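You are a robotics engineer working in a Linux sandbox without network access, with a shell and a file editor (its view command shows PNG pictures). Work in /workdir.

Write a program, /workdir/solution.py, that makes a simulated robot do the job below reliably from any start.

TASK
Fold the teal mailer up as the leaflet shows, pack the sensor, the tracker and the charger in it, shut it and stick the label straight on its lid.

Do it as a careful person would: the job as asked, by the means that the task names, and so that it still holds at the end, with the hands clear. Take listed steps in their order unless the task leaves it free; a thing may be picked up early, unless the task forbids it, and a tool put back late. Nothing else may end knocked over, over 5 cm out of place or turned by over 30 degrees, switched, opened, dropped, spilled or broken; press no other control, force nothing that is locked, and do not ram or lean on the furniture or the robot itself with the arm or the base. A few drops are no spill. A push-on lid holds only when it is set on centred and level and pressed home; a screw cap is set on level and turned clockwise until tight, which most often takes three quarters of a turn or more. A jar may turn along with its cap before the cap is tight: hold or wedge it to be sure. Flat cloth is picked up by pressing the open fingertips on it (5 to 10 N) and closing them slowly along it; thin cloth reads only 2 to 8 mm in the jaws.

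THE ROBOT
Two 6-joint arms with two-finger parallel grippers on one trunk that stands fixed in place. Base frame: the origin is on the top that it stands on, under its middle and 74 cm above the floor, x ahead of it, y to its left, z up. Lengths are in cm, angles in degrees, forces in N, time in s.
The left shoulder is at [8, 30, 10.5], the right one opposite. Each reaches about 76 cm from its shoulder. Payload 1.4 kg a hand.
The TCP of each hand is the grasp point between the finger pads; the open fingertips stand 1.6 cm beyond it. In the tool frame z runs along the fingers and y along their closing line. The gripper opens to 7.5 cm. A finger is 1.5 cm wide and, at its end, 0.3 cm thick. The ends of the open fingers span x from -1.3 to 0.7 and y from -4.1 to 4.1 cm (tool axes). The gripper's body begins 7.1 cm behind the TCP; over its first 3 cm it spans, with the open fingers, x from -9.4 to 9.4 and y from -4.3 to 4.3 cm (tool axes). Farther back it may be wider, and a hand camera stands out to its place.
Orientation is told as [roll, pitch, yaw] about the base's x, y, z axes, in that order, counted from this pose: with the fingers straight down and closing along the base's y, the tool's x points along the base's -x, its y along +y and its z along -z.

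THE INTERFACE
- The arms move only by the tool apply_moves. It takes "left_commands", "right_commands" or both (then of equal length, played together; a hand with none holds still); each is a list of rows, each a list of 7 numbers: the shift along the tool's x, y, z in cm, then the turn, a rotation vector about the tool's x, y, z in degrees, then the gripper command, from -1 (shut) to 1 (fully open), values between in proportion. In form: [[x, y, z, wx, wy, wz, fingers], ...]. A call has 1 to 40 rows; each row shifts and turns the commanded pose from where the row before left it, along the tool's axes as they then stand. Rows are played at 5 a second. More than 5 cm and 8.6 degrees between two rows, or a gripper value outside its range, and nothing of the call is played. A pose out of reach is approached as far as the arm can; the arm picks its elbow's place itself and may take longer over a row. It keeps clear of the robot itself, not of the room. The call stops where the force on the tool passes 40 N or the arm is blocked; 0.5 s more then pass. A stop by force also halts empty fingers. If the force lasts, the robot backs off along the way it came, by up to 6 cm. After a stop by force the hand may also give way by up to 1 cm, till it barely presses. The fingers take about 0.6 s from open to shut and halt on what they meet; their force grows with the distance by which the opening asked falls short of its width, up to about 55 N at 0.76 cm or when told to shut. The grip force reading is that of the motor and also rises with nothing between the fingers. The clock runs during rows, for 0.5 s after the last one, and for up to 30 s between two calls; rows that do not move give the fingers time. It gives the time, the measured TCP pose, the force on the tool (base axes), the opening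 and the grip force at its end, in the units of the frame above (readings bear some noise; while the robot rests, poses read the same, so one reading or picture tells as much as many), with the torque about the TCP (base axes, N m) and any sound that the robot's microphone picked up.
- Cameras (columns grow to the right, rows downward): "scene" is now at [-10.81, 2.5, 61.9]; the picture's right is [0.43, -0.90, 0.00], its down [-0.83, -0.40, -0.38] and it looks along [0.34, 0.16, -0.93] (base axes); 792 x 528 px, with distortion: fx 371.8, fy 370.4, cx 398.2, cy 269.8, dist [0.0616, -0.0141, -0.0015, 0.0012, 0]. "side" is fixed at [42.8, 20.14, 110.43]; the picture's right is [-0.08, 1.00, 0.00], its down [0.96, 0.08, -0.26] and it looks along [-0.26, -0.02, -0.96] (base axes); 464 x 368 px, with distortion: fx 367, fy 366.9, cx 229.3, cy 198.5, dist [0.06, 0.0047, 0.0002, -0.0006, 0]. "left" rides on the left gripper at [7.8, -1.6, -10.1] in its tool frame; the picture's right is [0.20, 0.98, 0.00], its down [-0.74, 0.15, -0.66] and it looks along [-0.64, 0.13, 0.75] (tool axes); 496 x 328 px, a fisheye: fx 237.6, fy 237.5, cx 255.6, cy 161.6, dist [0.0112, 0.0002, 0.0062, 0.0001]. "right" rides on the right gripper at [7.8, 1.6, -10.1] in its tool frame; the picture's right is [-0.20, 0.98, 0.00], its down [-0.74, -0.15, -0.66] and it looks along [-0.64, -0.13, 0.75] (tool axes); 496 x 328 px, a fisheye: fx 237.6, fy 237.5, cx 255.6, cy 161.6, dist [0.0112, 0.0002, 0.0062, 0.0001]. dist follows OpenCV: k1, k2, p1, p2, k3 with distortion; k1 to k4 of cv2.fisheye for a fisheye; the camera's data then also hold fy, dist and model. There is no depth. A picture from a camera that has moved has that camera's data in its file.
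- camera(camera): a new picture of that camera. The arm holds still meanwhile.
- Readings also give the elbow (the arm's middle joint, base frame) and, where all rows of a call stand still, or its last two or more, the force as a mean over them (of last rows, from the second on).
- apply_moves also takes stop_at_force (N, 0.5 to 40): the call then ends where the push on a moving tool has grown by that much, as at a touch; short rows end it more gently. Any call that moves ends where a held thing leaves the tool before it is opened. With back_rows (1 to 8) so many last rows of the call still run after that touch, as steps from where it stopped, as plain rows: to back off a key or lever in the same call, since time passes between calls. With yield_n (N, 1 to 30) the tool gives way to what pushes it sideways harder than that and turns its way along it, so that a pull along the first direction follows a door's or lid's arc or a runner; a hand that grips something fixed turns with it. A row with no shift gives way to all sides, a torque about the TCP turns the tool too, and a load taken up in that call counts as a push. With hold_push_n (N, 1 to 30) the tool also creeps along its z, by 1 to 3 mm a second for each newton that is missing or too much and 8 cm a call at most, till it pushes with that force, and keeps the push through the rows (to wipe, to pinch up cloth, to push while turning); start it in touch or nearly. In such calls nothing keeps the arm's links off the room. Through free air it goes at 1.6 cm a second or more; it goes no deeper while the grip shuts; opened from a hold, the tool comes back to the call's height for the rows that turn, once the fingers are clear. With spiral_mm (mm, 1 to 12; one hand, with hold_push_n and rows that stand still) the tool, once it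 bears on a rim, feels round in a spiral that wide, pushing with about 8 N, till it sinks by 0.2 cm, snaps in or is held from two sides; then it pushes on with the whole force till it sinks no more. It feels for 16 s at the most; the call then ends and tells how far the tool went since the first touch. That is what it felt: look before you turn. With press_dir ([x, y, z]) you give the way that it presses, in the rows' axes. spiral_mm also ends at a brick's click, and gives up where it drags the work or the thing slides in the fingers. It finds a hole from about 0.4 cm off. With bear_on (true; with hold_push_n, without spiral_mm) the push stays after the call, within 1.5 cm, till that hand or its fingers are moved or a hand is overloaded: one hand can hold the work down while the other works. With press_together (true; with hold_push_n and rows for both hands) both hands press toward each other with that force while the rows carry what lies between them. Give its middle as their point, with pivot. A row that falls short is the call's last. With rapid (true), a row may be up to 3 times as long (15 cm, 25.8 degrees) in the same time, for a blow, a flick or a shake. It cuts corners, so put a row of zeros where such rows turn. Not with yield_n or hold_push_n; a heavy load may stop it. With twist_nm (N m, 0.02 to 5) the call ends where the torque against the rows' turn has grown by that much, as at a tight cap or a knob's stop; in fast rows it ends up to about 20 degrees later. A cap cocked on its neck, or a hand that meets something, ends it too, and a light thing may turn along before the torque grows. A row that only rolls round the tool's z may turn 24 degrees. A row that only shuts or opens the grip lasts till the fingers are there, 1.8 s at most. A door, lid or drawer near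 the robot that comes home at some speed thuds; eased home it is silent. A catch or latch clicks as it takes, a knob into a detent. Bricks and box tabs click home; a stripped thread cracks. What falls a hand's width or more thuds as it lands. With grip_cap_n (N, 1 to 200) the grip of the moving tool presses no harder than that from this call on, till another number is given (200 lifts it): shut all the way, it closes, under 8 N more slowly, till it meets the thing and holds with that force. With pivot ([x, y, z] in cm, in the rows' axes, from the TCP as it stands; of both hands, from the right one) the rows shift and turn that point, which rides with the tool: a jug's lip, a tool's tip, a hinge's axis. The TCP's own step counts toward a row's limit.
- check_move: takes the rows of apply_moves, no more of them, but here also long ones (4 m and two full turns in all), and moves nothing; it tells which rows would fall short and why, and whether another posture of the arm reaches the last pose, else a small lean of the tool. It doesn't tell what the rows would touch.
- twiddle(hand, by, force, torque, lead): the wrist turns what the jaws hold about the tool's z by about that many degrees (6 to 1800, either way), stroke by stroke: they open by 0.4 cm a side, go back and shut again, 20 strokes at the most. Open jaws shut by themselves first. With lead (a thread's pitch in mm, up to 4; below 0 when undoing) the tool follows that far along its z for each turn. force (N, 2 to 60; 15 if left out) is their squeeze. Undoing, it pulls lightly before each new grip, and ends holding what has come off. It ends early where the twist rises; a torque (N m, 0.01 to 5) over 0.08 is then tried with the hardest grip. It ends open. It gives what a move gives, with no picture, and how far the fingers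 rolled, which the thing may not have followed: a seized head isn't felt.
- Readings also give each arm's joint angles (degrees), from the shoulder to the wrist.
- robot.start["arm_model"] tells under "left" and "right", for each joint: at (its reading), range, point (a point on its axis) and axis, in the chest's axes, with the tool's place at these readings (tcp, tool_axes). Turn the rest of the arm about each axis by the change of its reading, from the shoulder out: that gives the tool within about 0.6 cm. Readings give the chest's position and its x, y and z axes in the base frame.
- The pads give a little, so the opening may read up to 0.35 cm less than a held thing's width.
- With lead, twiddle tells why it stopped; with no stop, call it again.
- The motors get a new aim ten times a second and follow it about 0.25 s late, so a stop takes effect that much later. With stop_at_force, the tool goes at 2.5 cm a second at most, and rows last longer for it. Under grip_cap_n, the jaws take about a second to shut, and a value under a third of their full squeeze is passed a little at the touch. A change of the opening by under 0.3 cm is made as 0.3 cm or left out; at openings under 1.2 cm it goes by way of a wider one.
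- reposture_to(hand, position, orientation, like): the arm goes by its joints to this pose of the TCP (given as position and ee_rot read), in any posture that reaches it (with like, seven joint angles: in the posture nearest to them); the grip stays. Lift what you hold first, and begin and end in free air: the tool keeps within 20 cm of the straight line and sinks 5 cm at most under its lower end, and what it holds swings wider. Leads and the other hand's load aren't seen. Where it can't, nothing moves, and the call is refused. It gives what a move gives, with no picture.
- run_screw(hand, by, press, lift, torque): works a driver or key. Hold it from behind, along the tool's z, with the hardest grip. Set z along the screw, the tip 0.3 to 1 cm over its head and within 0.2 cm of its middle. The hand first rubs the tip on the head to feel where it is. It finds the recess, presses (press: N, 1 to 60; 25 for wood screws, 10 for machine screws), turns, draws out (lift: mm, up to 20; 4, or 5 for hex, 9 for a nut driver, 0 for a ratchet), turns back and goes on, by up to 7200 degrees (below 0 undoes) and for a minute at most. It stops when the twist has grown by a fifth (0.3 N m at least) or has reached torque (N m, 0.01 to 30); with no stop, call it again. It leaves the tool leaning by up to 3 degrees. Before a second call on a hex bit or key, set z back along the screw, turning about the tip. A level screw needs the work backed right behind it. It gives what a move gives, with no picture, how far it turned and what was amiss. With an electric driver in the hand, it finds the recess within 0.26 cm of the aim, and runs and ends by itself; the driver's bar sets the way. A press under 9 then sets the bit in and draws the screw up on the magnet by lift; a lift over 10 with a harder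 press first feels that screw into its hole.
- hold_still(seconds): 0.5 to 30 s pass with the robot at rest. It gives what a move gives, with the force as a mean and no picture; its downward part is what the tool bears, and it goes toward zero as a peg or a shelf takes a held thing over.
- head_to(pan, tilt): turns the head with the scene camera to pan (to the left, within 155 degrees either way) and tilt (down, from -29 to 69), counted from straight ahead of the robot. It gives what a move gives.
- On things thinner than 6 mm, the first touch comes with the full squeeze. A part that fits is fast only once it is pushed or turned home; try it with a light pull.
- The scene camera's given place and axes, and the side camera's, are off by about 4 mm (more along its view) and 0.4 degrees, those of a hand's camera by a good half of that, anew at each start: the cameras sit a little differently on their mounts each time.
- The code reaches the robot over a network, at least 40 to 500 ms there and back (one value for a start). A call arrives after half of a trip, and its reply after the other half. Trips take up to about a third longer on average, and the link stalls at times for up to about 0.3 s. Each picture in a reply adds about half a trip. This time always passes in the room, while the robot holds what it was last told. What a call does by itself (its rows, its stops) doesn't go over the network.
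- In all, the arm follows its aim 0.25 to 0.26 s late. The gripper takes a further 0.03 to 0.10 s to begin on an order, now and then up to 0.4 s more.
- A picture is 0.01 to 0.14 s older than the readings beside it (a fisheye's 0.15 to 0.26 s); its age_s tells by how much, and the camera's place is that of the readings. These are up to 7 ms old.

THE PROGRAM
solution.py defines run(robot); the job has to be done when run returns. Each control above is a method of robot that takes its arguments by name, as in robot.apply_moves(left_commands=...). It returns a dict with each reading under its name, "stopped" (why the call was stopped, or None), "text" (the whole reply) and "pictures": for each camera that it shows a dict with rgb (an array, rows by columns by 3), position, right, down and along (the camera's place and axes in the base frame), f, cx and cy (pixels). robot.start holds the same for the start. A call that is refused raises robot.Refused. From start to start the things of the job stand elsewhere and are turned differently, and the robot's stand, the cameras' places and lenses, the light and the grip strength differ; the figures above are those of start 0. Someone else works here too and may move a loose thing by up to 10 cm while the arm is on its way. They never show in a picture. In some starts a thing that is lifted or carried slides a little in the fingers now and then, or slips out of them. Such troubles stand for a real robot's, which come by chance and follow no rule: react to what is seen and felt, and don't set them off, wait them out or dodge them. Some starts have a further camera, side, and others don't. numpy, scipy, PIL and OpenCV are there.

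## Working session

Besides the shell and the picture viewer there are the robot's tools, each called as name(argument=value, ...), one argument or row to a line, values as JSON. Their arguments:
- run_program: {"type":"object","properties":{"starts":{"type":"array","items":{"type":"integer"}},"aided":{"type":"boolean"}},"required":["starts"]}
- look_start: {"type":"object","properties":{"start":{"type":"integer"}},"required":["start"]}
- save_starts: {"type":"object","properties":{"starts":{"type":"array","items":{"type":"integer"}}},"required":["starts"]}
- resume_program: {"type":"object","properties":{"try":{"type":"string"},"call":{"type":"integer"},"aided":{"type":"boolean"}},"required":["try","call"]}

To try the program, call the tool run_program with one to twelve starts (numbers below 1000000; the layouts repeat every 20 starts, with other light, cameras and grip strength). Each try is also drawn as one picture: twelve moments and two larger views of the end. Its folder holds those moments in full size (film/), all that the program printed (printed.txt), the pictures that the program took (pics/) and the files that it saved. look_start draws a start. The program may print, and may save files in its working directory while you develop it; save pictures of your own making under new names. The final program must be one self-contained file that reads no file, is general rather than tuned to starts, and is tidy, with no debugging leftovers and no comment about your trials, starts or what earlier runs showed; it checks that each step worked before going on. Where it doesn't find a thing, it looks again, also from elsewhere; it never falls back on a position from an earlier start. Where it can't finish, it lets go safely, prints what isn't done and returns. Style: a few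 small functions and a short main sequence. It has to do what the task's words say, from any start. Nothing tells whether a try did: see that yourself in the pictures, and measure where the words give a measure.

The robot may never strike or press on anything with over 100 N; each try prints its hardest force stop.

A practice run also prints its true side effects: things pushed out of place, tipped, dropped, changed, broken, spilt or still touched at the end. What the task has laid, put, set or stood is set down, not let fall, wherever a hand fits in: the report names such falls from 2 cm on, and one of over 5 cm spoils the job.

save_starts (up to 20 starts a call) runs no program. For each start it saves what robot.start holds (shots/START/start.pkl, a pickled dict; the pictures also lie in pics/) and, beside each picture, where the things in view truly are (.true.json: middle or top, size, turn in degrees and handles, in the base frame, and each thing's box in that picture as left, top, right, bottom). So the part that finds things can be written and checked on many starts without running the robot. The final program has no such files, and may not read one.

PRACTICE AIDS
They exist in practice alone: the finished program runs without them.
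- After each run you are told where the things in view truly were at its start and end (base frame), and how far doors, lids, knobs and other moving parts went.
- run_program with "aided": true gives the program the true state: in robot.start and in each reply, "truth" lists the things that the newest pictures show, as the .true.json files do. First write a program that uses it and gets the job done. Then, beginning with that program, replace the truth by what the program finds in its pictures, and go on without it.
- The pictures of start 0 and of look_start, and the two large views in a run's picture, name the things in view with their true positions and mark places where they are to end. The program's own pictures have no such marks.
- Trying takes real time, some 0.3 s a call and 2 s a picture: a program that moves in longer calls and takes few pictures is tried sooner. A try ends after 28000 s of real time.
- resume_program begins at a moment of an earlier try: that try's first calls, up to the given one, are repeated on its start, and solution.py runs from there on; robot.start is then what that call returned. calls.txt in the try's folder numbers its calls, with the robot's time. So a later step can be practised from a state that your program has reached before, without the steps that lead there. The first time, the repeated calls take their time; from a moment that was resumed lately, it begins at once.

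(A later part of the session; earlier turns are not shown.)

```bash
cd /workdir; cat dev/core.py
```

```text
import re
from contextlib import suppress

import cv2
import numpy as np
from scipy.ndimage import map_coordinates
from scipy.optimize import least_squares
from scipy.spatial import cKDTree
from scipy.spatial.transform import Rotation

X, Y, Z = np.eye(3)
DOWN = np.diag([-1.0, 1.0, -1.0])
TIP = np.array([-0.15, 0.0, 1.6])
JOINTS = [0, 1, 3, 4, 5, 6]
STIFFNESS = np.array([80.0, 80.0, 80.0, 10.0, 10.0, 10.0])
FRICTION = np.radians([0.35, 0.85, 0.95, 0.8, 0.9, 0.8])
SAG = np.radians([0, 0.003, 0.008, 0.04, 0.075, 0.02])
OPEN = 7.5
HULL = np.array([(x, y * s, z) for s in (-1, 1) for x, y, z in
                 [(9.4, 2.9, -11.3), (9.4, 2.9, -14.1), (-9.4, 4.3, -7.2), (0.8, 4.3, -7.2), (-7.7, 3.3, -19.0)]])
BALLS = np.array([(8.0, 1.7, -12.8, 1.9), (3.4, 1.0, -11.7, 1.7), (-4.3, 0, -12.0, 3.0), (-4.3, 0, -16.3, 3.1),
                  (-6.5, 0, -20.4, 3.8)] + [(x, y, -8.2, 1.7) for x in (-8.5, -4.3, 0.0) for y in (-4.6, 0, 4.6)])
FINGER = np.array([(0, 0, -0.8, 0.9), (-0.7, 0, -2.6, 1.4), (-2.0, 0, -4.5, 2.3)])
LINKS = np.maximum(0, 1 - np.abs(np.r_[4, np.linspace(3, 1, 15), 0][:, None] - np.arange(6)))
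UPPER_ARM = 8
MAST = np.array([(0, 0, 0), (-10.8, 0, 62)])


class Stuck(Exception):
    """A step could not be done."""


def unit(v):
    v = np.asarray(v, float)
    return v / np.linalg.norm(v)


def spin(w):
    return cv2.Rodrigues(np.asarray(w, float))[0]


def turn(axis, degrees):
    return spin(unit(axis) * np.radians(degrees))


def turn_of(R):
    return cv2.Rodrigues(R)[0].ravel()


def off_segment(points, a, b):
    share = np.clip(np.sum((points - a) * (b - a), -1) / np.sum((b - a) ** 2, -1), 0, 1)
    return np.linalg.norm(points - a - share[..., None] * (b - a), axis=-1)


def hand(yaw, tilt=0.0, roll=0.0):
    """Tool axes: heading, fingers tilted toward the heading, then leaned to its left."""
    return turn(Z, yaw) @ turn(X, roll) @ turn(Y, -tilt) @ DOWN


def pointing(along, camera):
    """Tool axes with the fingers along one direction and the camera's side toward another."""
    z = unit(along)
    y = unit(np.cross(z, camera))
    return np.c_[np.cross(y, z), y, z]


class Aim:
    """Where the fingertips should be, with the opening and the force they should exert."""

    def __init__(self, p, R, gap=0.0, force=(0, 0, 0)):
        self.p, self.R, self.gap, self.force = np.asarray(p, float), R, gap, np.asarray(force, float)

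    def but(self, by=(0, 0, 0), **changes):
        fields = {"p": self.p + by, "R": self.R, "gap": self.gap, "force": self.force}
        return Aim(**{**fields, **changes})

    def toward(self, other, t):
        R = spin(turn_of(other.R @ self.R.T) * t) @ self.R
        return Aim(self.p + (other.p - self.p) * t, R, self.gap + (other.gap - self.gap) * t,
                   self.force + (other.force - self.force) * t)


class Arm:
    """Kinematics of one arm, with the joint zero errors and the friction of its soft joints."""

    def __init__(self, start, name):
        model, chest = start["arm_model"][name], np.array([0.0, 0.0, 10.5])
        self.name, self.side = name, 1 if name == "left" else -1
        self.home = np.radians(model["at"])[JOINTS]
        self.limits = np.radians(model["range"])[JOINTS]
        self.points = np.array(model["point"])[JOINTS] + chest
        self.axes = np.array([unit(model["axis"][j]) for j in JOINTS])
        self.crosses = np.cross(np.eye(3), self.axes[:, None])
        self.tool = Rotation.from_matrix(np.array(model["tool_axes"]).T).as_matrix()
        self.tip = np.array(model["tcp"]) + chest + self.tool @ TIP
        self.zero, self.mount, self.base = np.zeros(6), np.zeros(6), np.zeros(3)
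        self.trim, self.way = np.zeros(6), np.zeros(6)
        self.read(start)
        self.sent, self.goal, self.aim = self.told, self.bent(), Aim(*self.pose(), OPEN)

    def chain(self, q):
        """Fingertip, tool axes, joint places and joint axes for one set of joint angles or a stack of them."""
        R, t, points, axes = np.eye(3), np.zeros(3), [], []
        for point, axis, cross, angle in zip(self.points, self.axes, self.crosses, np.moveaxis(q - self.home, -1, 0)):
            turned = R @ (np.eye(3) + np.multiply.outer(np.sin(angle), cross) + np.multiply.outer(1 - np.cos(angle), cross @ cross))
            t, R = t + (R - turned) @ point, turned
            points.append(R @ point + t)
            axes.append(R @ axis)
        return R @ self.tip + t, R @ self.tool, np.stack(points, -2), np.stack(axes, -2)

    def forward(self, q):
        p, R, points, axes = self.chain(q)
        return p, R, np.vstack([np.cross(axes, p - points).T, 15 * axes.T])

    def balls(self, q, gap=0.0):
        """Centres and radii of balls that fill the hand and, after these, the arm from its wrist to its foot."""
        p, R, points, _ = self.chain(q)
        held = np.vstack([BALLS * (1, -self.side, 1, 1), FINGER + (0, gap / 2, 0, 0), FINGER - (0, gap / 2, 0, 0)])
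        centres = [p[..., None, :] + held[:, :3] @ np.swapaxes(R, -1, -2), LINKS @ points]
        return np.concatenate(centres, -2), np.r_[held[:, 3], np.full(len(LINKS), 4.5)]

    def body(self):
        """Balls that cover the whole arm as it stands, with its foot and plate."""
        centres, radii = self.balls(self.bent(), self.gap)
        return np.vstack([centres, self.points[0] * (1, 1, 0) + [-7 * Y, Z, 7 * Y]]), np.r_[radii, 3, 4.5, 3]

    def clearance(self, q):
        """How far the hand keeps from its own arm and from the mast."""
        (centres, radii), points = self.balls(q), self.chain(q)[2][..., None, :]
        centres, radii, foot = centres[..., :-len(LINKS), :], radii[:-len(LINKS)], self.points[0]
        gaps = [off_segment(centres, foot - 10 * Z, foot + 5.5 * Z) - 5, off_segment(centres, points[..., 1, :, :], points[..., 2, :, :]) - 4.8,
                off_segment(centres, *MAST) - 3.3, np.linalg.norm(centres + 3 * Z, axis=-1) - 7.5]
        return (np.min(gaps, 0) - radii).min(-1)

    def inverse(self, p, R, q, margin=0.0):
        low, high = (self.limits + self.zero[:, None] + np.radians([margin, -margin])).T
        for _ in range(60):
            at, axes, jacobian = self.forward(q)
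            error = np.r_[p - at, 15 * turn_of(R @ axes.T)]
            if np.linalg.norm(error) < 0.005:
                break
            weight = np.array([1, 1, 1, 0.3, 0.3, 0.3])
            free = np.ones(6)
            for _ in range(2):
                J = jacobian * weight[:, None] * free
                step = J.T @ np.linalg.solve(J @ J.T + 0.05 * np.eye(6), error * weight)
                free = free * ~(((q <= low) & (step < 0)) | ((q >= high) & (step > 0)))
            if np.abs(step).max() < 1e-4:
                break
            q = np.clip(q + step * min(1, 0.3 / np.abs(step).max()), low, high)
        return q, np.linalg.norm(error)

    def read(self, reply):
        self.q = np.radians(reply[self.name + "_joint angles"])[JOINTS]
        R = Rotation.from_euler("xyz", reply[self.name + "_ee_rot"], degrees=True).as_matrix() @ DOWN
        self.told = (np.array(reply[self.name + "_position"]) + R @ TIP, R)
        self.gap = reply[self.name + "_gripper_width"]
        self.force = np.array(reply[self.name + "_ft_force"])  # DEV

    def laden(self):
        return self.gap > self.aim.gap + 3

    def sag(self, q):
        """How far the weight of the hand bends each joint beyond what its motor reads."""
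        _, R, jacobian = self.forward(q)
        return -SAG * (jacobian[2] + np.cross(-11 * R[:, 2], Z) @ jacobian[3:] / 15)

    def bent(self):
        return self.q + self.zero + self.sag(self.q)

    def pose(self):
        p, R, _ = self.forward(self.bent())
        return p + self.base, R

    def solve(self, aim, margin=1.5):
        return self.inverse(aim.p - self.base, aim.R, self.goal, margin)

    def posture(self, aim, margin=3.0):
        """Joint angles for an aim, wherever the arm is now, and by how much they miss it."""
        seed = self.home.copy()
        seed[0] = self.axes[0, 2] * np.arctan2(*(aim.p - 12 * aim.R[:, 2] - self.points[0])[1::-1])
        seed[5] -= self.axes[5] @ self.tool[:, 2] * turn_of(aim.R.T @ self.forward(seed)[1])[2]
        return self.inverse(aim.p - self.base, aim.R, seed, margin)

    def room(self, aim):
        """The hand's clearance at an aim; there is none if it does not get there or meets the table."""
        q, miss = self.posture(aim)
        return -np.inf if miss > 0.1 or (aim.p + HULL @ aim.R.T)[:, 2].min() < 0.7 else self.clearance(q)

    def reaches(self, aims, room=0.7):
        return all(self.room(aim) > room for aim in aims)

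    def swing(self, aim, obstacles):
        """Joint angles on the way to an aim, by three way points that are bred until the path keeps clear and a load keeps low."""
        end, gap, tree, dice = self.posture(aim)[0], max(aim.gap, self.gap), cKDTree(obstacles), np.random.default_rng(0)

        def paths(vias, count):
            knots = np.linspace(self.goal, end, 5) + np.pad(vias, ((0, 0), (1, 1), (0, 0)))
            blend = np.maximum(0, 1 - np.abs(np.linspace(0, 4, count + 1)[:, None] - np.arange(5)))
            return np.clip(blend @ knots, *(self.limits + self.zero[:, None] + np.radians([3, -3])).T)

        def costs(qs):
            centres, radii = self.balls(qs, gap)
            centres, radii = centres[..., :-UPPER_ARM, :] + self.base, radii[:-UPPER_ARM]
            rooms = np.min([tree.query(centres, distance_upper_bound=8)[0], centres[..., 2], centres[..., 0] + 8], 0) - radii
            moved = np.linalg.norm(np.gradient(centres, axis=1), axis=-1)
            crowded = (np.maximum(0, 3.5 - rooms) ** 3 * moved).sum(-1) + 5 * np.maximum(0, 3 - self.clearance(qs)) ** 3 * moved.mean(-1)
            if self.laden():
                tips = self.chain(qs)[0][..., ::2]
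                crowded += (np.maximum(0, tips - np.maximum(tips[:, :1], tips[:, -1:]) - 1.5) ** 2).sum(-1) * 20 * moved.mean(-1)
            return crowded.sum(1) + 8 * np.linalg.norm(np.diff(qs, axis=1), axis=-1).sum(1)

        high = self.posture(Aim((42, 30 * self.side, 30), hand(0, 40)))[0]
        bulge = (high - np.linspace(self.goal, end, 5)[1:4]) * (0, 1, 1, 1, 1, 0)
        vias = np.multiply.outer(np.linspace(0, 1.2, 7), bulge)
        for spread in np.geomspace(0.25, 0.04, 9):
            best = vias[np.argsort(costs(paths(vias, 32)))[:4]]
            vias = np.vstack([best, np.repeat(best, 9, 0) + dice.normal(0, spread, (36, 3, 6)) * (dice.random((36, 3, 6)) < 0.4)])
        return paths(best[:1], 4 * int(np.degrees(np.abs(end - self.goal).max()) / 24 + 2))[0, 1:]

    def resync(self):
        """Go on from where the arm stands, after the robot has set its command there."""
        self.sent, self.goal, self.aim = self.told, self.bent(), Aim(*self.pose(), self.aim.gap)

    def command(self, aim):
        """The pose to send so that the hand comes to lie at the aim and exerts its force."""
        goal, _ = self.solve(aim)
        self.worst = max(getattr(self, 'worst', 0), self.solve(aim)[1])  # DEV
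        self.way = np.clip(self.way + (goal - self.goal) / np.radians(0.15), -1, 1)
        self.goal, self.aim = goal, aim
        load = self.forward(goal)[2][:3].T @ aim.force / 100 / STIFFNESS
        q = goal - self.zero - self.sag(goal) + self.way * FRICTION + self.trim + load
        self.cmd = q  # DEV
        return self.forward(np.clip(q, *(self.limits + np.radians([0.3, -0.3])).T))[:2]

    def row(self, pose, share):
        """The row that takes the command by this share of its way to the pose."""
        (p0, R0), (p1, R1) = self.sent, pose
        R = R0 @ spin(turn_of(R0.T @ R1) * share)
        self.sent = (p0 - R0 @ TIP) * (1 - share) + (p1 - R1 @ TIP) * share + R @ TIP, R
        return row_between((p0, R0), self.sent, self.aim.gap)


def row_between(a, b, gap):
    shift = a[1].T @ (b[0] - b[1] @ TIP - a[0]) + TIP
    return np.r_[shift, np.degrees(turn_of(a[1].T @ b[1])), np.clip(2 * gap / OPEN - 1, -1, 1)].tolist()


def steps(a, b, stride, swing):
    return int(np.ceil(max(1e-6, np.linalg.norm(a[0] - b[0]) / stride, np.degrees(np.linalg.norm(turn_of(a[1].T @ b[1]))) / swing)))


class Rig:
    """Both arms and their motion."""

    def __init__(self, robot):
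        self.robot, self.clicks = robot, 0
        self.arms = self.left, self.right = Arm(robot.start, "left"), Arm(robot.start, "right")

    def obstacles(self):
        """Points that a swinging hand keeps away from."""
        return np.linspace(*MAST, 30)

    def note(self, reply):
        """Take in a reply's readings, and tell why the call was cut short, if it was."""
        self.clicks += str(reply.get("heard")).count("click")
        short = " ".join(f"{name}: {reply[name]}" for name in reply if "out of reach" in name)
        for arm in self.arms:
            arm.read(reply)
            if reply["stopped"]:
                arm.resync()
            elif f"{arm.name} hand" in short:
                self.anchor(arm, reply)
        return reply["stopped"] or short

    def wait(self, seconds):
        self.note(self.robot.hold_still(seconds=seconds))

    def anchor(self, arm, reply):
        """Tell an arm whose command is not known to stay where this reply shows it."""
        position, orientation, like = (reply[f"{arm.name}_{reading}"] for reading in ("position", "ee_rot", "joint angles"))
        with suppress(self.robot.Refused):
            self.robot.reposture_to(hand=arm.name, position=position, orientation=orientation, like=like)
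        arm.read(reply)
        arm.resync()

    def play(self, ticks):
        """Send the arms through these aims, a row or more for each; tells how many were begun, and what cut it."""
        rows = []
        for count, tick in enumerate(ticks, 1):
            poses = {arm: arm.command(aim) for arm, aim in tick.items()}
            for left in range(max(steps(arm.sent, pose, 4.6, 8.5) for arm, pose in poses.items()), 0, -1):
                rows.append((count, {arm: (arm.row(pose, 1 / left), arm.sent, arm.goal, arm.aim) for arm, pose in poses.items()}))
        for arm in ticks[0]:  # DEV
            if arm.worst > 0.3: print('     ? IK', arm.name, round(arm.worst, 1), np.degrees(arm.goal).round())  # DEV
            arm.worst = 0  # DEV
        for first in range(0, len(rows), 40):
            chunk = rows[first:first + 40]
            try:
                reply = self.robot.apply_moves(**{f"{arm.name}_commands": [row[arm][0] for _, row in chunk] for arm in ticks[0]})
            except self.robot.Refused as why:
                print('  REFUSED', why, [(a.name, np.round([row[a][0] for _, row in chunk], 2).tolist()) for a in ticks[0]])  # DEV
                reply = self.robot.hold_still(seconds=0.5)
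                for arm in self.arms:
                    self.anchor(arm, reply)
                off = [sum(np.linalg.norm(arm.aim.p - state[3].p) for arm, state in states.items()) for _, states in chunk]
                return chunk[np.argmin(off)][0], f"the call broke off: {why}"
            last = re.search(r"row (\d+)", reply["stopped"] or " ".join(reply[name] for name in reply if "out of reach" in name))
            begun, states = chunk[min(int(last[1]), len(chunk)) - 1 if last else -1]
            for arm, state in states.items():
                _, arm.sent, arm.goal, arm.aim = state
            cut = self.note(reply)
            if cut:
                return begun, cut
        return len(ticks), None

    def move(self, paths, speed=15.0, rest=0):
        """Lead each arm through its list of aims, in step with the other, at speed cm/s."""
        paths = {arm: [arm.aim] + (path if isinstance(path, list) else [path]) for arm, path in paths.items()}
        pressing = {arm: arm.aim for arm in self.arms if arm.aim.force.any()}
        ticks = []
        for k in range(1, max(map(len, paths.values()))):
            legs = {arm: (path[min(k - 1, len(path) - 1)], path[min(k, len(path) - 1)]) for arm, path in paths.items()}
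            count = max(max(steps((a.p, a.R), (b.p, b.R), speed / 5, 7.0), int(np.linalg.norm(b.force - a.force) / 4)) for a, b in legs.values())
            ticks += [{arm: a.toward(b, i / count) for arm, (a, b) in legs.items()} for i in range(1, count + 1)]
        ticks += ticks[-1:] * rest
        for cuts in range(9):
            begun, cut = self.play(ticks)
            if not cut or ("out of reach" in cut and begun == len(ticks)):
                return
            if not re.search("left the tool|out of reach|broke off", cut):
                break
            ticks = [{**pressing, **tick} for tick in ticks[min(begun + cuts // 3, len(ticks) - 1):]]
        raise Stuck(f"the arm was held up ({cut})")

    def travel(self, aims, tolerance=0.5):
        """Swing the arms by their joints to these aims."""
        others = [centres + radii[:, None] * way for centres, radii in (arm.body() for arm in self.arms if arm not in aims) for way in (X, Y, Z, -X, -Y, -Z)]
        swings = {arm: arm.swing(aim, np.vstack([self.obstacles(), *others])) for arm, aim in aims.items()}
        for arm in aims:
            arm.trim = np.zeros(6)
        self.move({arm: [Aim(p + arm.base, R, aims[arm].gap) for p, R, _ in map(arm.forward, qs)] for arm, qs in swings.items()}, 20, 1)
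        self.settle(list(aims), tolerance, 2)

    def allows(self, arm, aim):
        """Whether the robot's own guard lets the hand come down to an aim and stray a little about it."""
        strays = [aim.but(by=by) for by in (7 * Z, -0.5 * Z, X, Y, -X, -Y)]
        qs = [*np.linspace(arm.goal, arm.posture(strays[0])[0], 7)[1:-1], *(arm.posture(stray)[0] for stray in strays)]
        poses = [arm.sent] + [arm.forward(q - arm.zero - arm.sag(q))[:2] for q in qs]
        rows = [row_between(a, b, aim.gap) for a, b in zip(poses, poses[1:])]
        short = re.search(r"short: row ([\d, ]+)", self.robot.check_move(**{f"{arm.name}_commands": rows})["text"])
        return not short or int(short[1].split(",")[-1]) <= 5

    def guide(self, arm, aims, speed=8.0, drift=(0, 0, 0)):
        """Go through the aims one by one, making up for the lag, but not where the hand presses hard."""
        for aim in aims:
            self.move({arm: aim.but(by=drift)}, speed)
            lag = aim.p - arm.pose()[0]
            if np.linalg.norm(aim.force) > 7:
                lag -= unit(aim.force) * (unit(aim.force) @ lag)
            drift = np.clip(drift + 0.7 * lag, -2.5, 2.5)
        return drift

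    def settle(self, arms, tolerance=0.2, tries=3):
        """In free air, trim the commands until the joints stand at their goals."""
        for _ in range(tries):
            off = [arm for arm in arms if np.linalg.norm(arm.forward(arm.bent())[0] - arm.forward(arm.goal)[0]) > tolerance]
            if not off:
                return
            for arm in off:
                error = arm.goal - arm.bent()
                short = (error * arm.way > 0) | (np.abs(error) < np.radians(0.15))
                arm.trim = np.clip(arm.trim + np.where(short, error, 0.5 * error), -0.02, 0.02)
                arm.way = np.where(short, arm.way, np.sign(error))
            self.move({arm: arm.aim for arm in off}, rest=1)

    def lift(self, *arms, by=8.0, gap=None):
        """Take the force off and go straight up."""
        loose = {arm: arm.aim.but(force=(0, 0, 0), gap=arm.aim.gap if gap is None else gap) for arm in arms}
        self.move({arm: [aim, aim, aim.but(by=by * Z)] for arm, aim in loose.items()})

    def aside(self, *arms):
        """Take the hands out of the way and out of the picture."""
        for _ in range(3):
            aims = {arm: Aim((33, 34 * arm.side, 13), hand(0, 10), arm.aim.gap) for arm in arms or self.arms}
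            aims = {arm: aim for arm, aim in aims.items() if np.linalg.norm(arm.aim.p - aim.p) > 1}
            if not aims:
                return
            with suppress(Stuck):
                self.travel(aims, np.inf)

    def let_go(self):
        """Set down what a hand carries, loosen the grips and draw back from the work."""
        for arm in self.arms:
            here = Aim(*arm.pose(), arm.aim.gap)
            if arm.laden():
                here = here.but(p=(*here.p[:2], 0.7))
            loose = here.but(gap=min(OPEN, arm.gap + 2))
            back = loose.but(by=-3 * loose.R[:, 2])
            if here.p[2] < 12.5 or arm.aim.force.any():
                with suppress(Stuck):
                    self.move({arm: [here, loose, loose, loose, back, back.but(by=max(2, 10 - back.p[2]) * Z)]}, speed=8)
```

```bash
cd /workdir; cat dev/job.py dev/pack.py dev/main.py dev/fold.py
```

```text
from find import *

SURVEY = [(((25, 19, 11), (-85, 25, 0)), ((25, 2, 11), (90, 25, 0))),
          (((35, 17, 7), (-100, 30, -10)), ((34, 0, 8), (105, 35, 20))),
          (((36, 14, 10), (-120, 20, 15)), ((37, -2, 12), (125, 25, 0))),
          (((22, 22, 10), (-75, 5, 0)), ((15, 3, 12), (90, 20, -10)))]


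class Job(Rig):
    """The robot with its eyes, and what it knows of the table and the mailer."""

    def __init__(self, robot):
        super().__init__(robot)
        self.scene_error, self.edge, self.box, self.feeder = np.zeros(6), None, None, np.zeros((0, 3))
        self.folds, self.captive, self.pan = {}, set(), None

    def obstacles(self):
        return np.vstack([super().obstacles(), self.feeder, *([surface(self.box, self.folds)] if self.box else [])])

    def picture(self, arm=None, pan=0):
        """A new picture from a hand, or from the head turned that far to the left."""
        if not arm and pan != self.pan:
            self.pan = pan
            self.note(self.robot.head_to(pan=pan, tilt=69 - abs(pan) / 5))
        name = arm.name if arm else "scene"
        return View(self.robot.camera(camera=name)["pictures"][name])

    def view(self, arm=None, pan=0):
        """A new picture with the camera's true place."""
        view = self.picture(arm, pan)
        view.place, view.axes = hand_camera(arm, view, arm.q) if arm else shifted(view.place, view.axes, self.scene_error)
        return view

    def plan(self, middle, reach, level=0.0, arm=None, pan=0):
        plan = Plan(self.view(arm, pan), middle, reach, level, 0.15 if arm else 0.2)
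        for balls in (self.left.body(), self.right.body(), (np.linspace(*MAST, 20)[:8], np.full(8, 3.5))):
            plan.hide(*balls)
        return plan

    def peer(self, arm, spot):
        """Bring a hand's camera to look straight down at a spot."""
        aims = [Aim(spot + R @ (11, -2.3 * arm.side, -10), R, OPEN) for heading in range(-180, 180, 15) for R in [hand(heading, -30)]]
        self.travel({arm: max(aims, key=arm.room)})

    def glimpse(self, loose, pan=0):
        plan = self.plan((self.box.x, self.box.y), 36, pan=pan)
        plan.hide_dark()
        found = find_mailer(plan, self.box, self.folds, loose)
        self.compare(found, plan, loose)  # DEV
        return found

    def look(self):
        """Find where the mailer lies and how its loose creases stand."""
        for pan in (0, 15, -15):
            if pan:
                self.aside()
            found = self.glimpse([name for name in self.folds if name not in self.captive], pan)
            if found:
                self.box, self.folds = found[0], {**self.folds, **found[1]}
                return
        raise Stuck("the mailer is not to be seen")

    def moved(self):
        """The mailer's new pose, if a glimpse past the hands shows that it has one."""
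        found = self.glimpse([])
        return found[0] if found and self.box.differs(found[0], 1.8, 10) else None

    def hover(self, aims):
        """Swing the hands to these aims over the mailer, and make sure that it still lies there."""
        self.travel(aims)
        if self.moved():
            raise Stuck("the mailer has been moved")

    def find(self, name):
        """Search the table for a thing: from the head, then from over the table with a hand."""
        for spot in (None, (26, -8, 3), (12, -14, 3), (28, -30, 3)):
            if spot:
                self.peer(self.right, spot)
            thing = find_thing(name, self.plan((17, -8), 38, SIZES[name][2], spot and self.right))
            self.compare_thing(name, thing, spot and self.right)  # DEV
            if thing:
                return thing
        raise Stuck(f"the {name} is not to be seen")

    def insist(self, act, done, failure, tries=3):
        """Act, clear the hands and look, until the outcome is as it should be."""
        for _ in range(tries):
            try:
                act()
            except Stuck as why:
                print(f"Starting this step again: {why}.")
                self.let_go()
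                failed = True
            else:
                failed = False
            self.aside()
            self.look()
            if not failed and done():
                return
        raise Stuck(failure)


def first_reached(arm, choices, room=0.7):
    for path in choices:
        if arm.reaches(path, room):
            return path
    raise Stuck(f"the {arm.name} hand cannot reach its place")


def survey(job):
    """Learn the errors of arms and cameras from the flat blank, and find the table's edge."""
    for _ in range(3):
        scene, shots = job.picture(), []
        pose = find_flat(scene)
        if pose is None:
            job.aside()
            continue
        for pair in SURVEY:
            job.move({arm: Aim(p, hand(*angles), OPEN) for arm, (p, angles) in zip(job.arms, pair)}, rest=2)
            shots += [(arm, job.picture(arm), arm.q) for arm in job.arms]
        job.aside()
        fit, misses = calibrate(job.arms, scene, shots, pose)
        for arm in job.arms:
            arm.goal, arm.aim = arm.bent(), Aim(*arm.pose(), OPEN)
        job.scene_error, job.box = fit[3:9], Frame(*fit[:3])
        job.look()
        print(fit[:9], fit[9:15], fit[24:30], np.mean(np.abs(misses) < 0.008))  # DEV
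        if not job.box.differs(Frame(*fit[:3]), 0.6, 2) and np.mean(np.abs(misses) < 0.008) > 0.5:
            job.edge = find_edge(job.view())
            return
    raise Stuck("the flat mailer could not be made out")
from lid import *

SLOTS = {"sensor": 5.2, "charger": -5.2, "tracker": 0.0}


def holding(job, name):
    if abs(job.right.gap - SIZES[name][1]) > 0.8:
        raise Stuck(f"the {name} is not in the fingers")


def come_over(job, name, thing, grasp):
    """Bring the hand over a thing and, after a closer look from it, down to just above; tells the aim on the thing."""
    arm = job.right
    job.travel({arm: thing.aim(*grasp).but(by=7 * Z, gap=OPEN)})
    closer = find_thing(name, job.plan((thing.x, thing.y), 16, SIZES[name][2], arm))
    job.compare_thing(name, closer, arm)  # DEV
    if closer:
        closer = Frame(closer.x, closer.y, thing.yaw + wrapped(closer.yaw - thing.yaw, 180))
        if closer.differs(thing, 2, 15):
            raise Stuck(f"the {name} has been moved")
    aim = (closer or thing).aim(*grasp)
    job.move({arm: aim.but(by=2.5 * Z)}, 10, rest=1)
    job.settle([arm])
    if np.linalg.norm((arm.pose()[0] - aim.p)[:2]) > 0.8:
        raise Stuck(f"the hand does not get over the {name}")
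    return aim


def take(job, name, thing, grasp):
    arm, aim = job.right, come_over(job, name, thing, grasp)
    job.move({arm: [aim, aim, aim.but(gap=0)]}, 8, rest=4)
    show(job, arm, tag=name)  # DEV
    job.lift(arm, by=5)
    holding(job, name)


def set_down(job, name, aim, opening):
    arm = job.right
    job.move({arm: aim.but(by=1.5 * Z)}, 10, rest=1)
    job.settle([arm])
    job.move({arm: [aim, aim.but(force=-3 * Z)]}, 5, rest=1)
    show(job, arm, tag='down')  # DEV
    holding(job, name)
    loose = aim.but(gap=arm.gap + opening)
    job.move({arm: [loose] * 3 + [loose.but(by=-3 * aim.R[:, 2]), loose.but(by=5 * Z - 3 * aim.R[:, 2])]})


def reachable_grasp(job, name, thing, tilts, room):
    """The first grasp across a thing's width, told in its frame, that the right hand has room for."""
    for tilt in tilts:
        for heading in (0, 180):
            grasp = (0, 0, 0.5), hand(heading, tilt), SIZES[name][1] + 2.4
            aim = thing.aim(*grasp)
            if job.right.reaches([aim, aim.but(by=7 * Z)], room) and job.allows(job.right, aim):
                return grasp
    return None


def draw_out(job, name, thing):
    """Slide a thing that lies too near the mast or the arm's foot toward the open table beside the mailer."""
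    shift = (23, min(-12, surface(job.box, job.folds)[:, 1].min() - 5), 0) - thing.at((0, 0, 0))
    shift *= min(1, 15 / np.linalg.norm(shift))
    presses = [((0, 0, SIZES[name][2]), hand(heading, tilt)) for heading in range(0, 360, 15) for tilt in (-15, 15)]
    press = max(presses, key=lambda press: min(job.right.room(thing.aim(*press).but(by=by)) for by in (0, 7 * Z, shift)))
    drag(job, job.right, come_over(job, name, thing, press), shift)


def parking(job, name):
    return {"sensor": Frame(job.edge - 12.7, -32, -80), "tracker": Frame(job.edge - 4.2, -35, 0), "charger": Frame(job.edge - 4.2, -28, 0)}[name]


def park(job, name):
    """Put a thing by, beyond the sweep of the blank and where it is easy to take again."""
    thing = job.find(name)
    grasp = reachable_grasp(job, name, thing, (20, 10, 0, -10, -20), 3)
    if grasp is None:
        draw_out(job, name, thing)
        return
    down, _ = first_reached(job.right, ([aim, aim.but(by=5 * Z)] for by in (0, 180, 15, -15, 165, 195)
                                        for aim in [parking(job, name).aim((0, 0, 0.5), turn(Z, by) @ grasp[1])]))
    take(job, name, thing, grasp)
    job.travel({job.right: down.but(by=5 * Z)})
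    holding(job, name)
    set_down(job, name, down, 1.6)


def clear_table(job):
    for name in ("sensor", "tracker", "charger"):
        job.insist(lambda: park(job, name), lambda: not job.find(name).differs(parking(job, name), 2.5, 180), f"the {name} lies in the way", tries=7)


def put_in(job, name):
    arm, thing = job.right, job.find(name)
    grasp = reachable_grasp(job, name, thing, (20, 10, 30), 0.7)
    if grasp is None:
        park(job, name)
        raise Stuck(f"the {name} had to be turned first")
    take(job, name, thing, grasp)
    job.lift(arm, by=4)
    job.look()
    down = job.box.aim((-0.4, SLOTS[name], 0.8), hand(180, 20, -2.3 * SLOTS[name]))
    job.travel({arm: down.but(by=9 * Z - 2 * down.R[:, 2] * (1, 1, 0))})
    holding(job, name)
    job.move({arm: down.but(by=-4 * down.R[:, 2])})
    set_down(job, name, down, 0.8)
    job.lift(arm, by=3)


def left_out(job, name):
    thing = find_thing(name, job.plan((17, -8), 38, SIZES[name][2]))
    job.compare_thing(name, thing, None)  # DEV
    return thing and (np.abs(job.box.local(thing.at((0, 0, 0)))) > (5.65, 9.8, 1)).any()


def pack(job):
    """Turn the box so that the label will go on easily, and lay the three things in it side by side."""
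    (_, skew, _), _ = choose_grip(job.left, find_label(job))
    place_box(job, 8, -6, -55 - max(skew, 0))
    for name in SLOTS:
        job.insist(lambda: put_in(job, name), lambda: not left_out(job, name), f"the {name} is not in the mailer", tries=5)
from label import *

STEPS = [(survey, "finding the mailer"), (clear_table, "making room"), (raise_walls, "raising the front and back walls"),
         (fold_ears, "turning the ears in"), (roll_sides, "locking the side walls"), (fold_flaps, "creasing the lid's flaps"),
         (pack, "packing the sensor, the tracker and the charger"), (shut, "shutting the lid"), (stick_label, "sticking the label on")]


def run(robot):
    job = Job(robot)
    for done, (step, _) in enumerate(STEPS):
        try:
            step(job)
        except (Stuck, robot.Refused) as why:
            print(f"Stopped: {why}. Not done: {'; '.join(what for _, what in STEPS[done:])}.")
            with suppress(Stuck, robot.Refused):
                job.let_go()
                job.aside()
            return
    print("The mailer is folded, packed, shut and labelled.")
from core import *


def wrapped(degrees, period=360):
    return (degrees + period / 2) % period - period / 2


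class Frame:
    """A thing's axes on the table: u to its front, v to the side that is worked on (the left if side is 1), z up."""

    def __init__(self, x, y, yaw, side=1):
        self.x, self.y, self.yaw, self.side = x, y, yaw, side
        self.axes = turn(Z, yaw) * [1, side, 1]

    def on(self, side):
        return Frame(self.x, self.y, self.yaw, side)

    def at(self, p):
        return self.axes @ p + [self.x, self.y, 0]

    def local(self, p):
        return self.axes.T @ (p - self.at((0, 0, 0)))

    def differs(self, other, distance, degrees):
        return np.hypot(self.x - other.x, self.y - other.y) > distance or abs(wrapped(self.yaw - other.yaw)) > degrees

    def aim(self, p, R, gap=0.0, force=(0, 0, 0), finger=None):
        """An aim told in this frame; with finger, p is the tip of the finger that lies that way."""
        if finger is not None:
            p = p - np.sign(R[:, 1] @ finger) * R[:, 1] * gap / 2
        return Aim(self.at(p), self.axes @ R * [1, self.side, 1], gap, self.axes @ force)


def way(heading, dip):
    """A direction by its heading and its angle below the level."""
    heading, dip = np.radians([heading, dip])
    return np.array([np.cos(heading) * np.cos(dip), np.sin(heading) * np.cos(dip), -np.sin(dip)])


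HALF_PANELS = {
    "outer": ("floor", [(5.65, 9.82), (5.65, 16.12), (-5.65, 16.12), (-5.65, 9.82)]),
    "top": ("outer", [(5.5, 16.12), (5.35, 16.8), (-5.35, 16.8), (-5.5, 16.12)]),
    "inner": ("top", [(5.35, 16.8), (5.05, 23.0), (-5.05, 23.0), (-5.35, 16.8)]),
    "front ear": ("front", [(11.75, 9.48), (11.7, 12.2), (10.25, 14.6), (5.9, 14.6), (5.9, 9.48)]),
    "back ear": ("back", [(-5.9, 9.48), (-5.9, 14.6), (-10.25, 14.6), (-11.7, 12.2), (-11.75, 9.48)]),
    "wing": ("lid", [(-11.95, 8.65), (-12.3, 9.6), (-13, 11), (-14.6, 12.6), (-16.9, 14.1), (-20.4, 14.1), (-22.25, 8.65)])}
PANELS = {
    "floor": (None, [(5.65, 9.82), (-5.65, 9.82), (-5.65, -9.82), (5.65, -9.82)]),
    "front": ("floor", [(5.65, -9.48), (11.93, -9.48), (11.93, -1.3), (11.0, 0), (11.93, 1.3), (11.93, 9.48), (5.65, 9.48)]),
    "back": ("floor", [(-5.65, 9.48), (-11.95, 9.48), (-11.95, -9.48), (-5.65, -9.48)]),
    "lid": ("back", [(-11.95, 8.65), (-23, 8.65), (-23, -8.65), (-11.95, -8.65)]),
    "tuck": ("lid", [(-23, 8.3), (-26.6, 8.3), (-27.6, 8), (-28.35, 7.3), (-28.65, 6.3),
                     (-28.65, -6.3), (-28.35, -7.3), (-27.6, -8), (-26.6, -8.3), (-23, -8.3)]),
    **{(name, side): ((parent, side) if parent in HALF_PANELS else parent, [(u, v * side) for u, v in outline[::side]])
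       for side in (1, -1) for name, (parent, outline) in HALF_PANELS.items()}}


def panels(box, folds):
    """Corners and normal of each panel, with every crease folded up by its angle in folds."""
    placed, shapes = {None: (box.on(1).axes, box.at((0, 0, 0)))}, {}
    for name, (parent, outline) in PANELS.items():
        (R, t), corners = placed[parent], np.c_[outline, np.full(len(outline), 0.15)]
        fold = turn(corners[0] - corners[-1], folds.get(name, 0))
        R, t = placed[name] = R @ fold, t + R @ (corners[0] - fold @ corners[0])
        shapes[name] = corners @ R.T + t, R[:, 2]
    return shapes


def surface(box, folds):
    """Points along the edges of all panels and across them."""
    edges = [(a, b, corners.mean(0)) for corners, _ in panels(box, folds).values() for a, b in zip(corners, np.roll(corners, 1, 0))]
    return np.vstack([middle + share * (np.linspace(a, b, int(share * np.linalg.norm(a - b) / 1.5) + 2) - middle)
                      for a, b, middle in edges for share in (1, 0.7, 0.4, 0.1)])
```

```bash
cd /workdir; sed -n '/== 4\./,$p' runs/050_start54/log.txt | cut -c1-260 | tail -60; cat dev/tr.py
```

```text
"""tr.py RUN_startN from to [arms] : per call trace in the box frame"""
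import sys,pickle,numpy as np
from fold import *
np.set_printoptions(precision=1,suppress=True,linewidth=220)
T=pickle.load(open(f'/workdir/runs/{sys.argv[1]}/trace.pkl','rb'))
for n,t,who,cut,box,A in T:
    if int(sys.argv[2])<=n<=int(sys.argv[3]):
        B=Frame(*box); out=[]
        for a in sys.argv[4] if len(sys.argv)>4 else 'lr':
            d=A['left' if a=='l' else 'right']; p,R=d['pose']
            out.append(f"{a} {B.local(d['aim']['p'])} e{B.axes.T@(p-d['aim']['p'])} {np.degrees(np.linalg.norm(turn_of(R@d['aim']['R'].T))):.0f}o F{(B.axes.T@d['force']).round().astype(int)} w{d['gap']:.1f}")
        print(' '.join(f"{n} {t} {'/'.join(w for w in who[1:4] if w not in ('move','<lambda>','counted'))} {' '.join(out)} {cut[:30]}".replace('[ ','[').split()))
```

```bash
cd /workdir; cat dev/harness.py | cut -c1-200
```

```text
import os, pickle, time, builtins, traceback
np.set_printoptions(precision=2, suppress=True, linewidth=220)
TRUE = {}
def print(*a, **k):
    with open('log.txt', 'a') as f: builtins.print(*a, **k, file=f)


USUAL = ('text', 'clock', 'chest position', 'chest axes', 'head pan, tilt', 'pictures', 'truth')


class Counting:
    """Dev only: counts the calls, and keeps the truth and readings beside each picture."""
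    def __init__(s, robot, n=0): s.robot, s.n, s.start, s.Refused, s.log, s.last, s.shot = robot, n, robot.start, robot.Refused, [], robot.start, {}
    def __getattr__(s, name):
        def call(**k):
            s.n += 1
            if name == 'apply_moves' and BREAK and s.n >= BREAK[0] and len(next(iter(k.values()))) > 12:
                BREAK.pop(0); s.robot.apply_moves(**{a: b[:len(b) // 2] for a, b in k.items()}); raise s.Refused('fake')
            r = getattr(s.robot, name)(**k)
            if 'truth' in r: TRUE.update({t['name']: t for t in r['truth']})
            if name == 'camera':
                s.shot = {t['name']: t for t in r.get('truth', [])}
                s.log.append((s.n, k['camera'], r.get('truth'), s.last.get('left_joint angles'), s.last.get('right_joint angles')))
            elif name != 'check_move':
                s.last = r
                odd = [f'{k[:26]}: {str(v)[:90]}' for k, v in r.items() if k not in USUAL and not k.startswith(('left_', 'right_')) and 'allow' not in k and not k.startswith('stopped in') and v]
                if odd: print('     !', s.n, r['clock'], *odd)
            return r
        return call


def show(job, *arms, tag=''):
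    for a in arms:
        p, R = a.pose()
        print('   ', job.robot.n, job.robot.last['clock'], tag, a.name[0], 'aim', a.aim.p.round(1), 'err', (p - a.aim.p).round(1), np.degrees(turn_of(R @ a.aim.R.T)).round(), 'F', a.force.round(), 'w'


def local(job, box, *arms):
    for a in arms:
        at = lambda p: box.local(p).round(1)
        p, R = a.pose()
        print('   ', job.robot.n, job.robot.last['clock'], a.name[0], 'aim', at(a.aim.p), 'is', at(p), 'rot', round(np.degrees(np.linalg.norm(turn_of(R @ a.aim.R.T)))), 'F', (box.axes.T @ a.force).rou


NAMES = {'outer': 'outer wall', 'top': 'wall top', 'inner': 'inner wall', 'wing': 'lid wing', 'front': 'front wall', 'back': 'back wall', 'tuck': 'tuck flap'}
def true_name(k): return 'teal mailer ' + (NAMES.get(k, k) if isinstance(k, str) else ('right ' if k[1] > 0 else 'left ') + NAMES.get(k[0], k[0]))
def true_folds(T): return {k: T[true_name(k)]['now'] for k in PANELS if true_name(k) in T}
def short(k): return k[:5] if isinstance(k, str) else k[0].replace('front ear', 'fe').replace('back ear', 'be') + '+-'[k[1] < 0]
def true_box(): t = TRUE['teal mailer']; return np.array([*t['centre'][:2], wrapped(t['yaw'] - 90)])


def truth(job, tag=''):
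    if not TRUE: return
    job.robot.camera(camera='side' if job.has_side else 'scene')
    t = job.robot.shot.get('teal mailer')
    print('    T', job.robot.n, tag, t and f"box {true_box().round(1)} z {t['centre'][2]} tilt {t['tilt']}",
          *[f'{short(k)} {v:.0f}' for k, v in true_folds(job.robot.shot).items() if abs(v) > 1.5 and (k not in job.captive or abs(v - 90) > 6)])


def compare(job, found, plan, loose):
    out = ['  L' if loose else '  l', job.robot.n, job.robot.last['clock'], getattr(plan, 'dbg', [None])[0]]
    if found:
        x = np.array([found[0].x, found[0].y, found[0].yaw]); out.append(x.round(1))
    if 'teal mailer' in TRUE:
        T, now, t = true_folds(TRUE), true_folds(job.robot.shot), true_box()
        out += ['err', np.r_[x[:2] - t[:2], wrapped(x[2] - t[2])].round(1)] if found else ['NOT FOUND', t]
        if TRUE['teal mailer']['tilt'] > 2: out.append(f"tilt {TRUE['teal mailer']['tilt']}")
        if found and loose:
            out += [f"{short(k)} {found[1][k]:.0f}/{T.get(k, np.nan):.0f}{'' if k in now else '?'}" for k in loose]
            out += [f"({short(k)} {job.folds.get(k, 0):.0f}/{v:.0f})" for k, v in now.items() if k not in loose and abs(v - job.folds.get(k, 0)) > 6]
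    elif found: out += [f"{short(k)} {found[1][k]:.0f}" for k in loose]
    print(*out)
    if hasattr(plan, 'dbg'):
        cv2.imwrite(f'fit_{job.robot.n:04}.jpg', np.hstack([plan.rgb[..., ::-1], np.dstack([plan.heed * 60, plan.dbg[1] * 255, plan.dbg[2] * 255])]).clip(0, 255).astype(np.uint8))


def compare_thing(job, name, thing, arm):
    out = ['  F', job.robot.n, name, arm.name if arm else 'scene', thing and np.array([thing.x, thing.y, thing.yaw]).round(1)]
    if name in TRUE:
        t = TRUE[name]; yaw = t['yaw'] - 90 * (name == 'label')
        out += ['err', np.r_[thing.x - t['centre'][0], thing.y - t['centre'][1], wrapped(thing.yaw - yaw, 180)].round(1)] if thing else ['true', t['centre'], yaw]
        out += [f"z {t['centre'][2]} tilt {t.get('tilt')}", '' if name in job.robot.shot else 'STALE']
    print(*out)


def compare_held(job, plan, shown):
    out = ['  H', job.robot.n, plan.dbg[0].round(1), round(float(plan.dbg[1]), 1)]
    if 'label' in TRUE:
        t = TRUE['label']; out += ['true', (shown.axes.T @ (np.array(t['centre']) - job.left.pose()[0])).round(1), round(wrapped(t['yaw'] - 90 - shown.yaw, 180)), t.get('tilt')]
    print(*out)
    cv2.imwrite(f'fit_{job.robot.n:04}.jpg', np.hstack([plan.rgb[..., ::-1], np.dstack([plan.heed * 60, plan.dbg[2] * 255, plan.dbg[3] * 255])]).clip(0, 255).astype(np.uint8))


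Job.compare, Job.compare_thing, Job.compare_held = compare, compare_thing, compare_held
Job.depth = Job.k = Job.skip = Job.step = 0


def mark(start):
    return (start['clock'], tuple(start['left_joint angles']), tuple(start['right_joint angles']))


class Enough(Exception): pass


TRACE, REAL = [], [time.time()]
plain_note = Rig.note
def note(job, reply):
    import sys
    f, who = sys._getframe(1), []
    while f and len(who) < 6: who.append(f.f_code.co_name); f = f.f_back
    before = {a.name: dict(aim=freeze(a.aim), goal=a.goal, way=a.way, trim=a.trim, cmd=getattr(a, 'cmd', None), zero=a.zero) for a in job.arms}
    cut = plain_note(job, reply)
    for a in job.arms: before[a.name].update(q=a.q, bent=a.bent(), pose=a.pose(), force=a.force, gap=a.gap)
    TRACE.append((job.robot.n, reply['clock'], who, cut, job.box and (job.box.x, job.box.y, job.box.yaw), before))
    if time.time() - REAL[0] > 60: print('  SLOW', job.robot.n, who[2], round(time.time() - REAL[0]))
    REAL[0] = time.time()
    if SPY and SPY[0] <= job.robot.n <= SPY[1]: truth(job, ' '.join(who[1:4]))
    return cut
Rig.note = note


def checkpoint(job, step, k, tag):
    job.wait(0.5)
    name = f'ck_{step}_{k}'
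    pickle.dump((step, k, job.robot.n, freeze({'TRUE': TRUE, **{a: b for a, b in job.__dict__.items() if a not in ('robot', 'arms')}})), open(name + '.pkl', 'wb'))
    open(name + '.mark', 'w').write(repr(mark(job.robot.last)))
    print(f'== {step}.{k} {tag} call {job.robot.n} t {job.robot.last["clock"]} cpu {time.process_time():.0f}')
    pickle.dump(job.robot.log, open('log.pkl', 'wb')); pickle.dump(TRACE, open('trace.pkl', 'wb'))
    if (step, k) >= LAST: raise Enough


plain_insist = Job.insist
def insist(job, act, done, failure, tries=3):
    top = job.depth == 0 and 'put in place' not in failure
    if top:
        job.k += 1
        if job.k <= job.skip: return
    job.depth += 1
    count = [0]
    def counted():
        count[0] += 1
        if count[0] > 1: print('  AGAIN', count[0], failure)
        act()
    try: plain_insist(job, counted, done, failure, tries)
    finally: job.depth -= 1
    if top: checkpoint(job, job.step, job.k, failure[:30])
Job.insist = insist


def run(robot):
    state = None
    if robot.start['clock'] > 0:
        import glob
        for path in sorted(glob.glob('/workdir/runs/*/ck_*.mark'), reverse=True):
            if open(path).read() == repr(mark(robot.start)):
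                state = pickle.load(open(path[:-5] + '.pkl', 'rb')); print('resumed', path); break
    if state is None:
        robot = Counting(robot); job = Job(robot); done = skip = 0
        job.has_side = 'side' in robot.start['pictures']
    else:
        done, skip, n, fields = state
        robot = Counting(robot, n); job = Job.__new__(Job); job.__dict__.update(thaw(fields)); job.robot = robot
        job.arms = job.left, job.right; TRUE.update(job.__dict__.pop('TRUE', {}))
    try:
        for k, (step, _) in list(enumerate(STEPS))[done:]:
            job.step, job.k, job.depth, job.skip = k, 0, 0, skip if k == done else 0
            step(job)
            if job.k == 0 or k == len(STEPS) - 1: checkpoint(job, k + 1, 0, step.__name__)
        print('ALL DONE')
    except Enough:
        pass
    except (Stuck, robot.Refused) as why:
        print('STUCK', repr(why), job.robot.n)
        with suppress(Stuck, robot.Refused):
            job.let_go()
            job.aside()
    except Exception:
        print('CRASH', traceback.format_exc())
    finally:
        pickle.dump(robot.log, open('log.pkl', 'wb'))
        pickle.dump(TRACE, open('trace.pkl', 'wb'))


def freeze(x):
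    if isinstance(x, dict): return {k: freeze(v) for k, v in x.items()}
    if isinstance(x, (list, tuple)): return type(x)(freeze(v) for v in x)
    if type(x).__name__ in globals() and hasattr(x, '__dict__'): return {'__class__': type(x).__name__, **freeze(x.__dict__)}
    return x


def thaw(x):
    if isinstance(x, dict):
        x = {k: thaw(v) for k, v in x.items()}
        if '__class__' in x:
            c = globals()[x.pop('__class__')]; o = c.__new__(c); o.__dict__.update(x); return o
        return x
    if isinstance(x, (list, tuple)): return type(x)(thaw(v) for v in x)
    return x


LAST, BREAK, SPY = (99, 0), [], None
```

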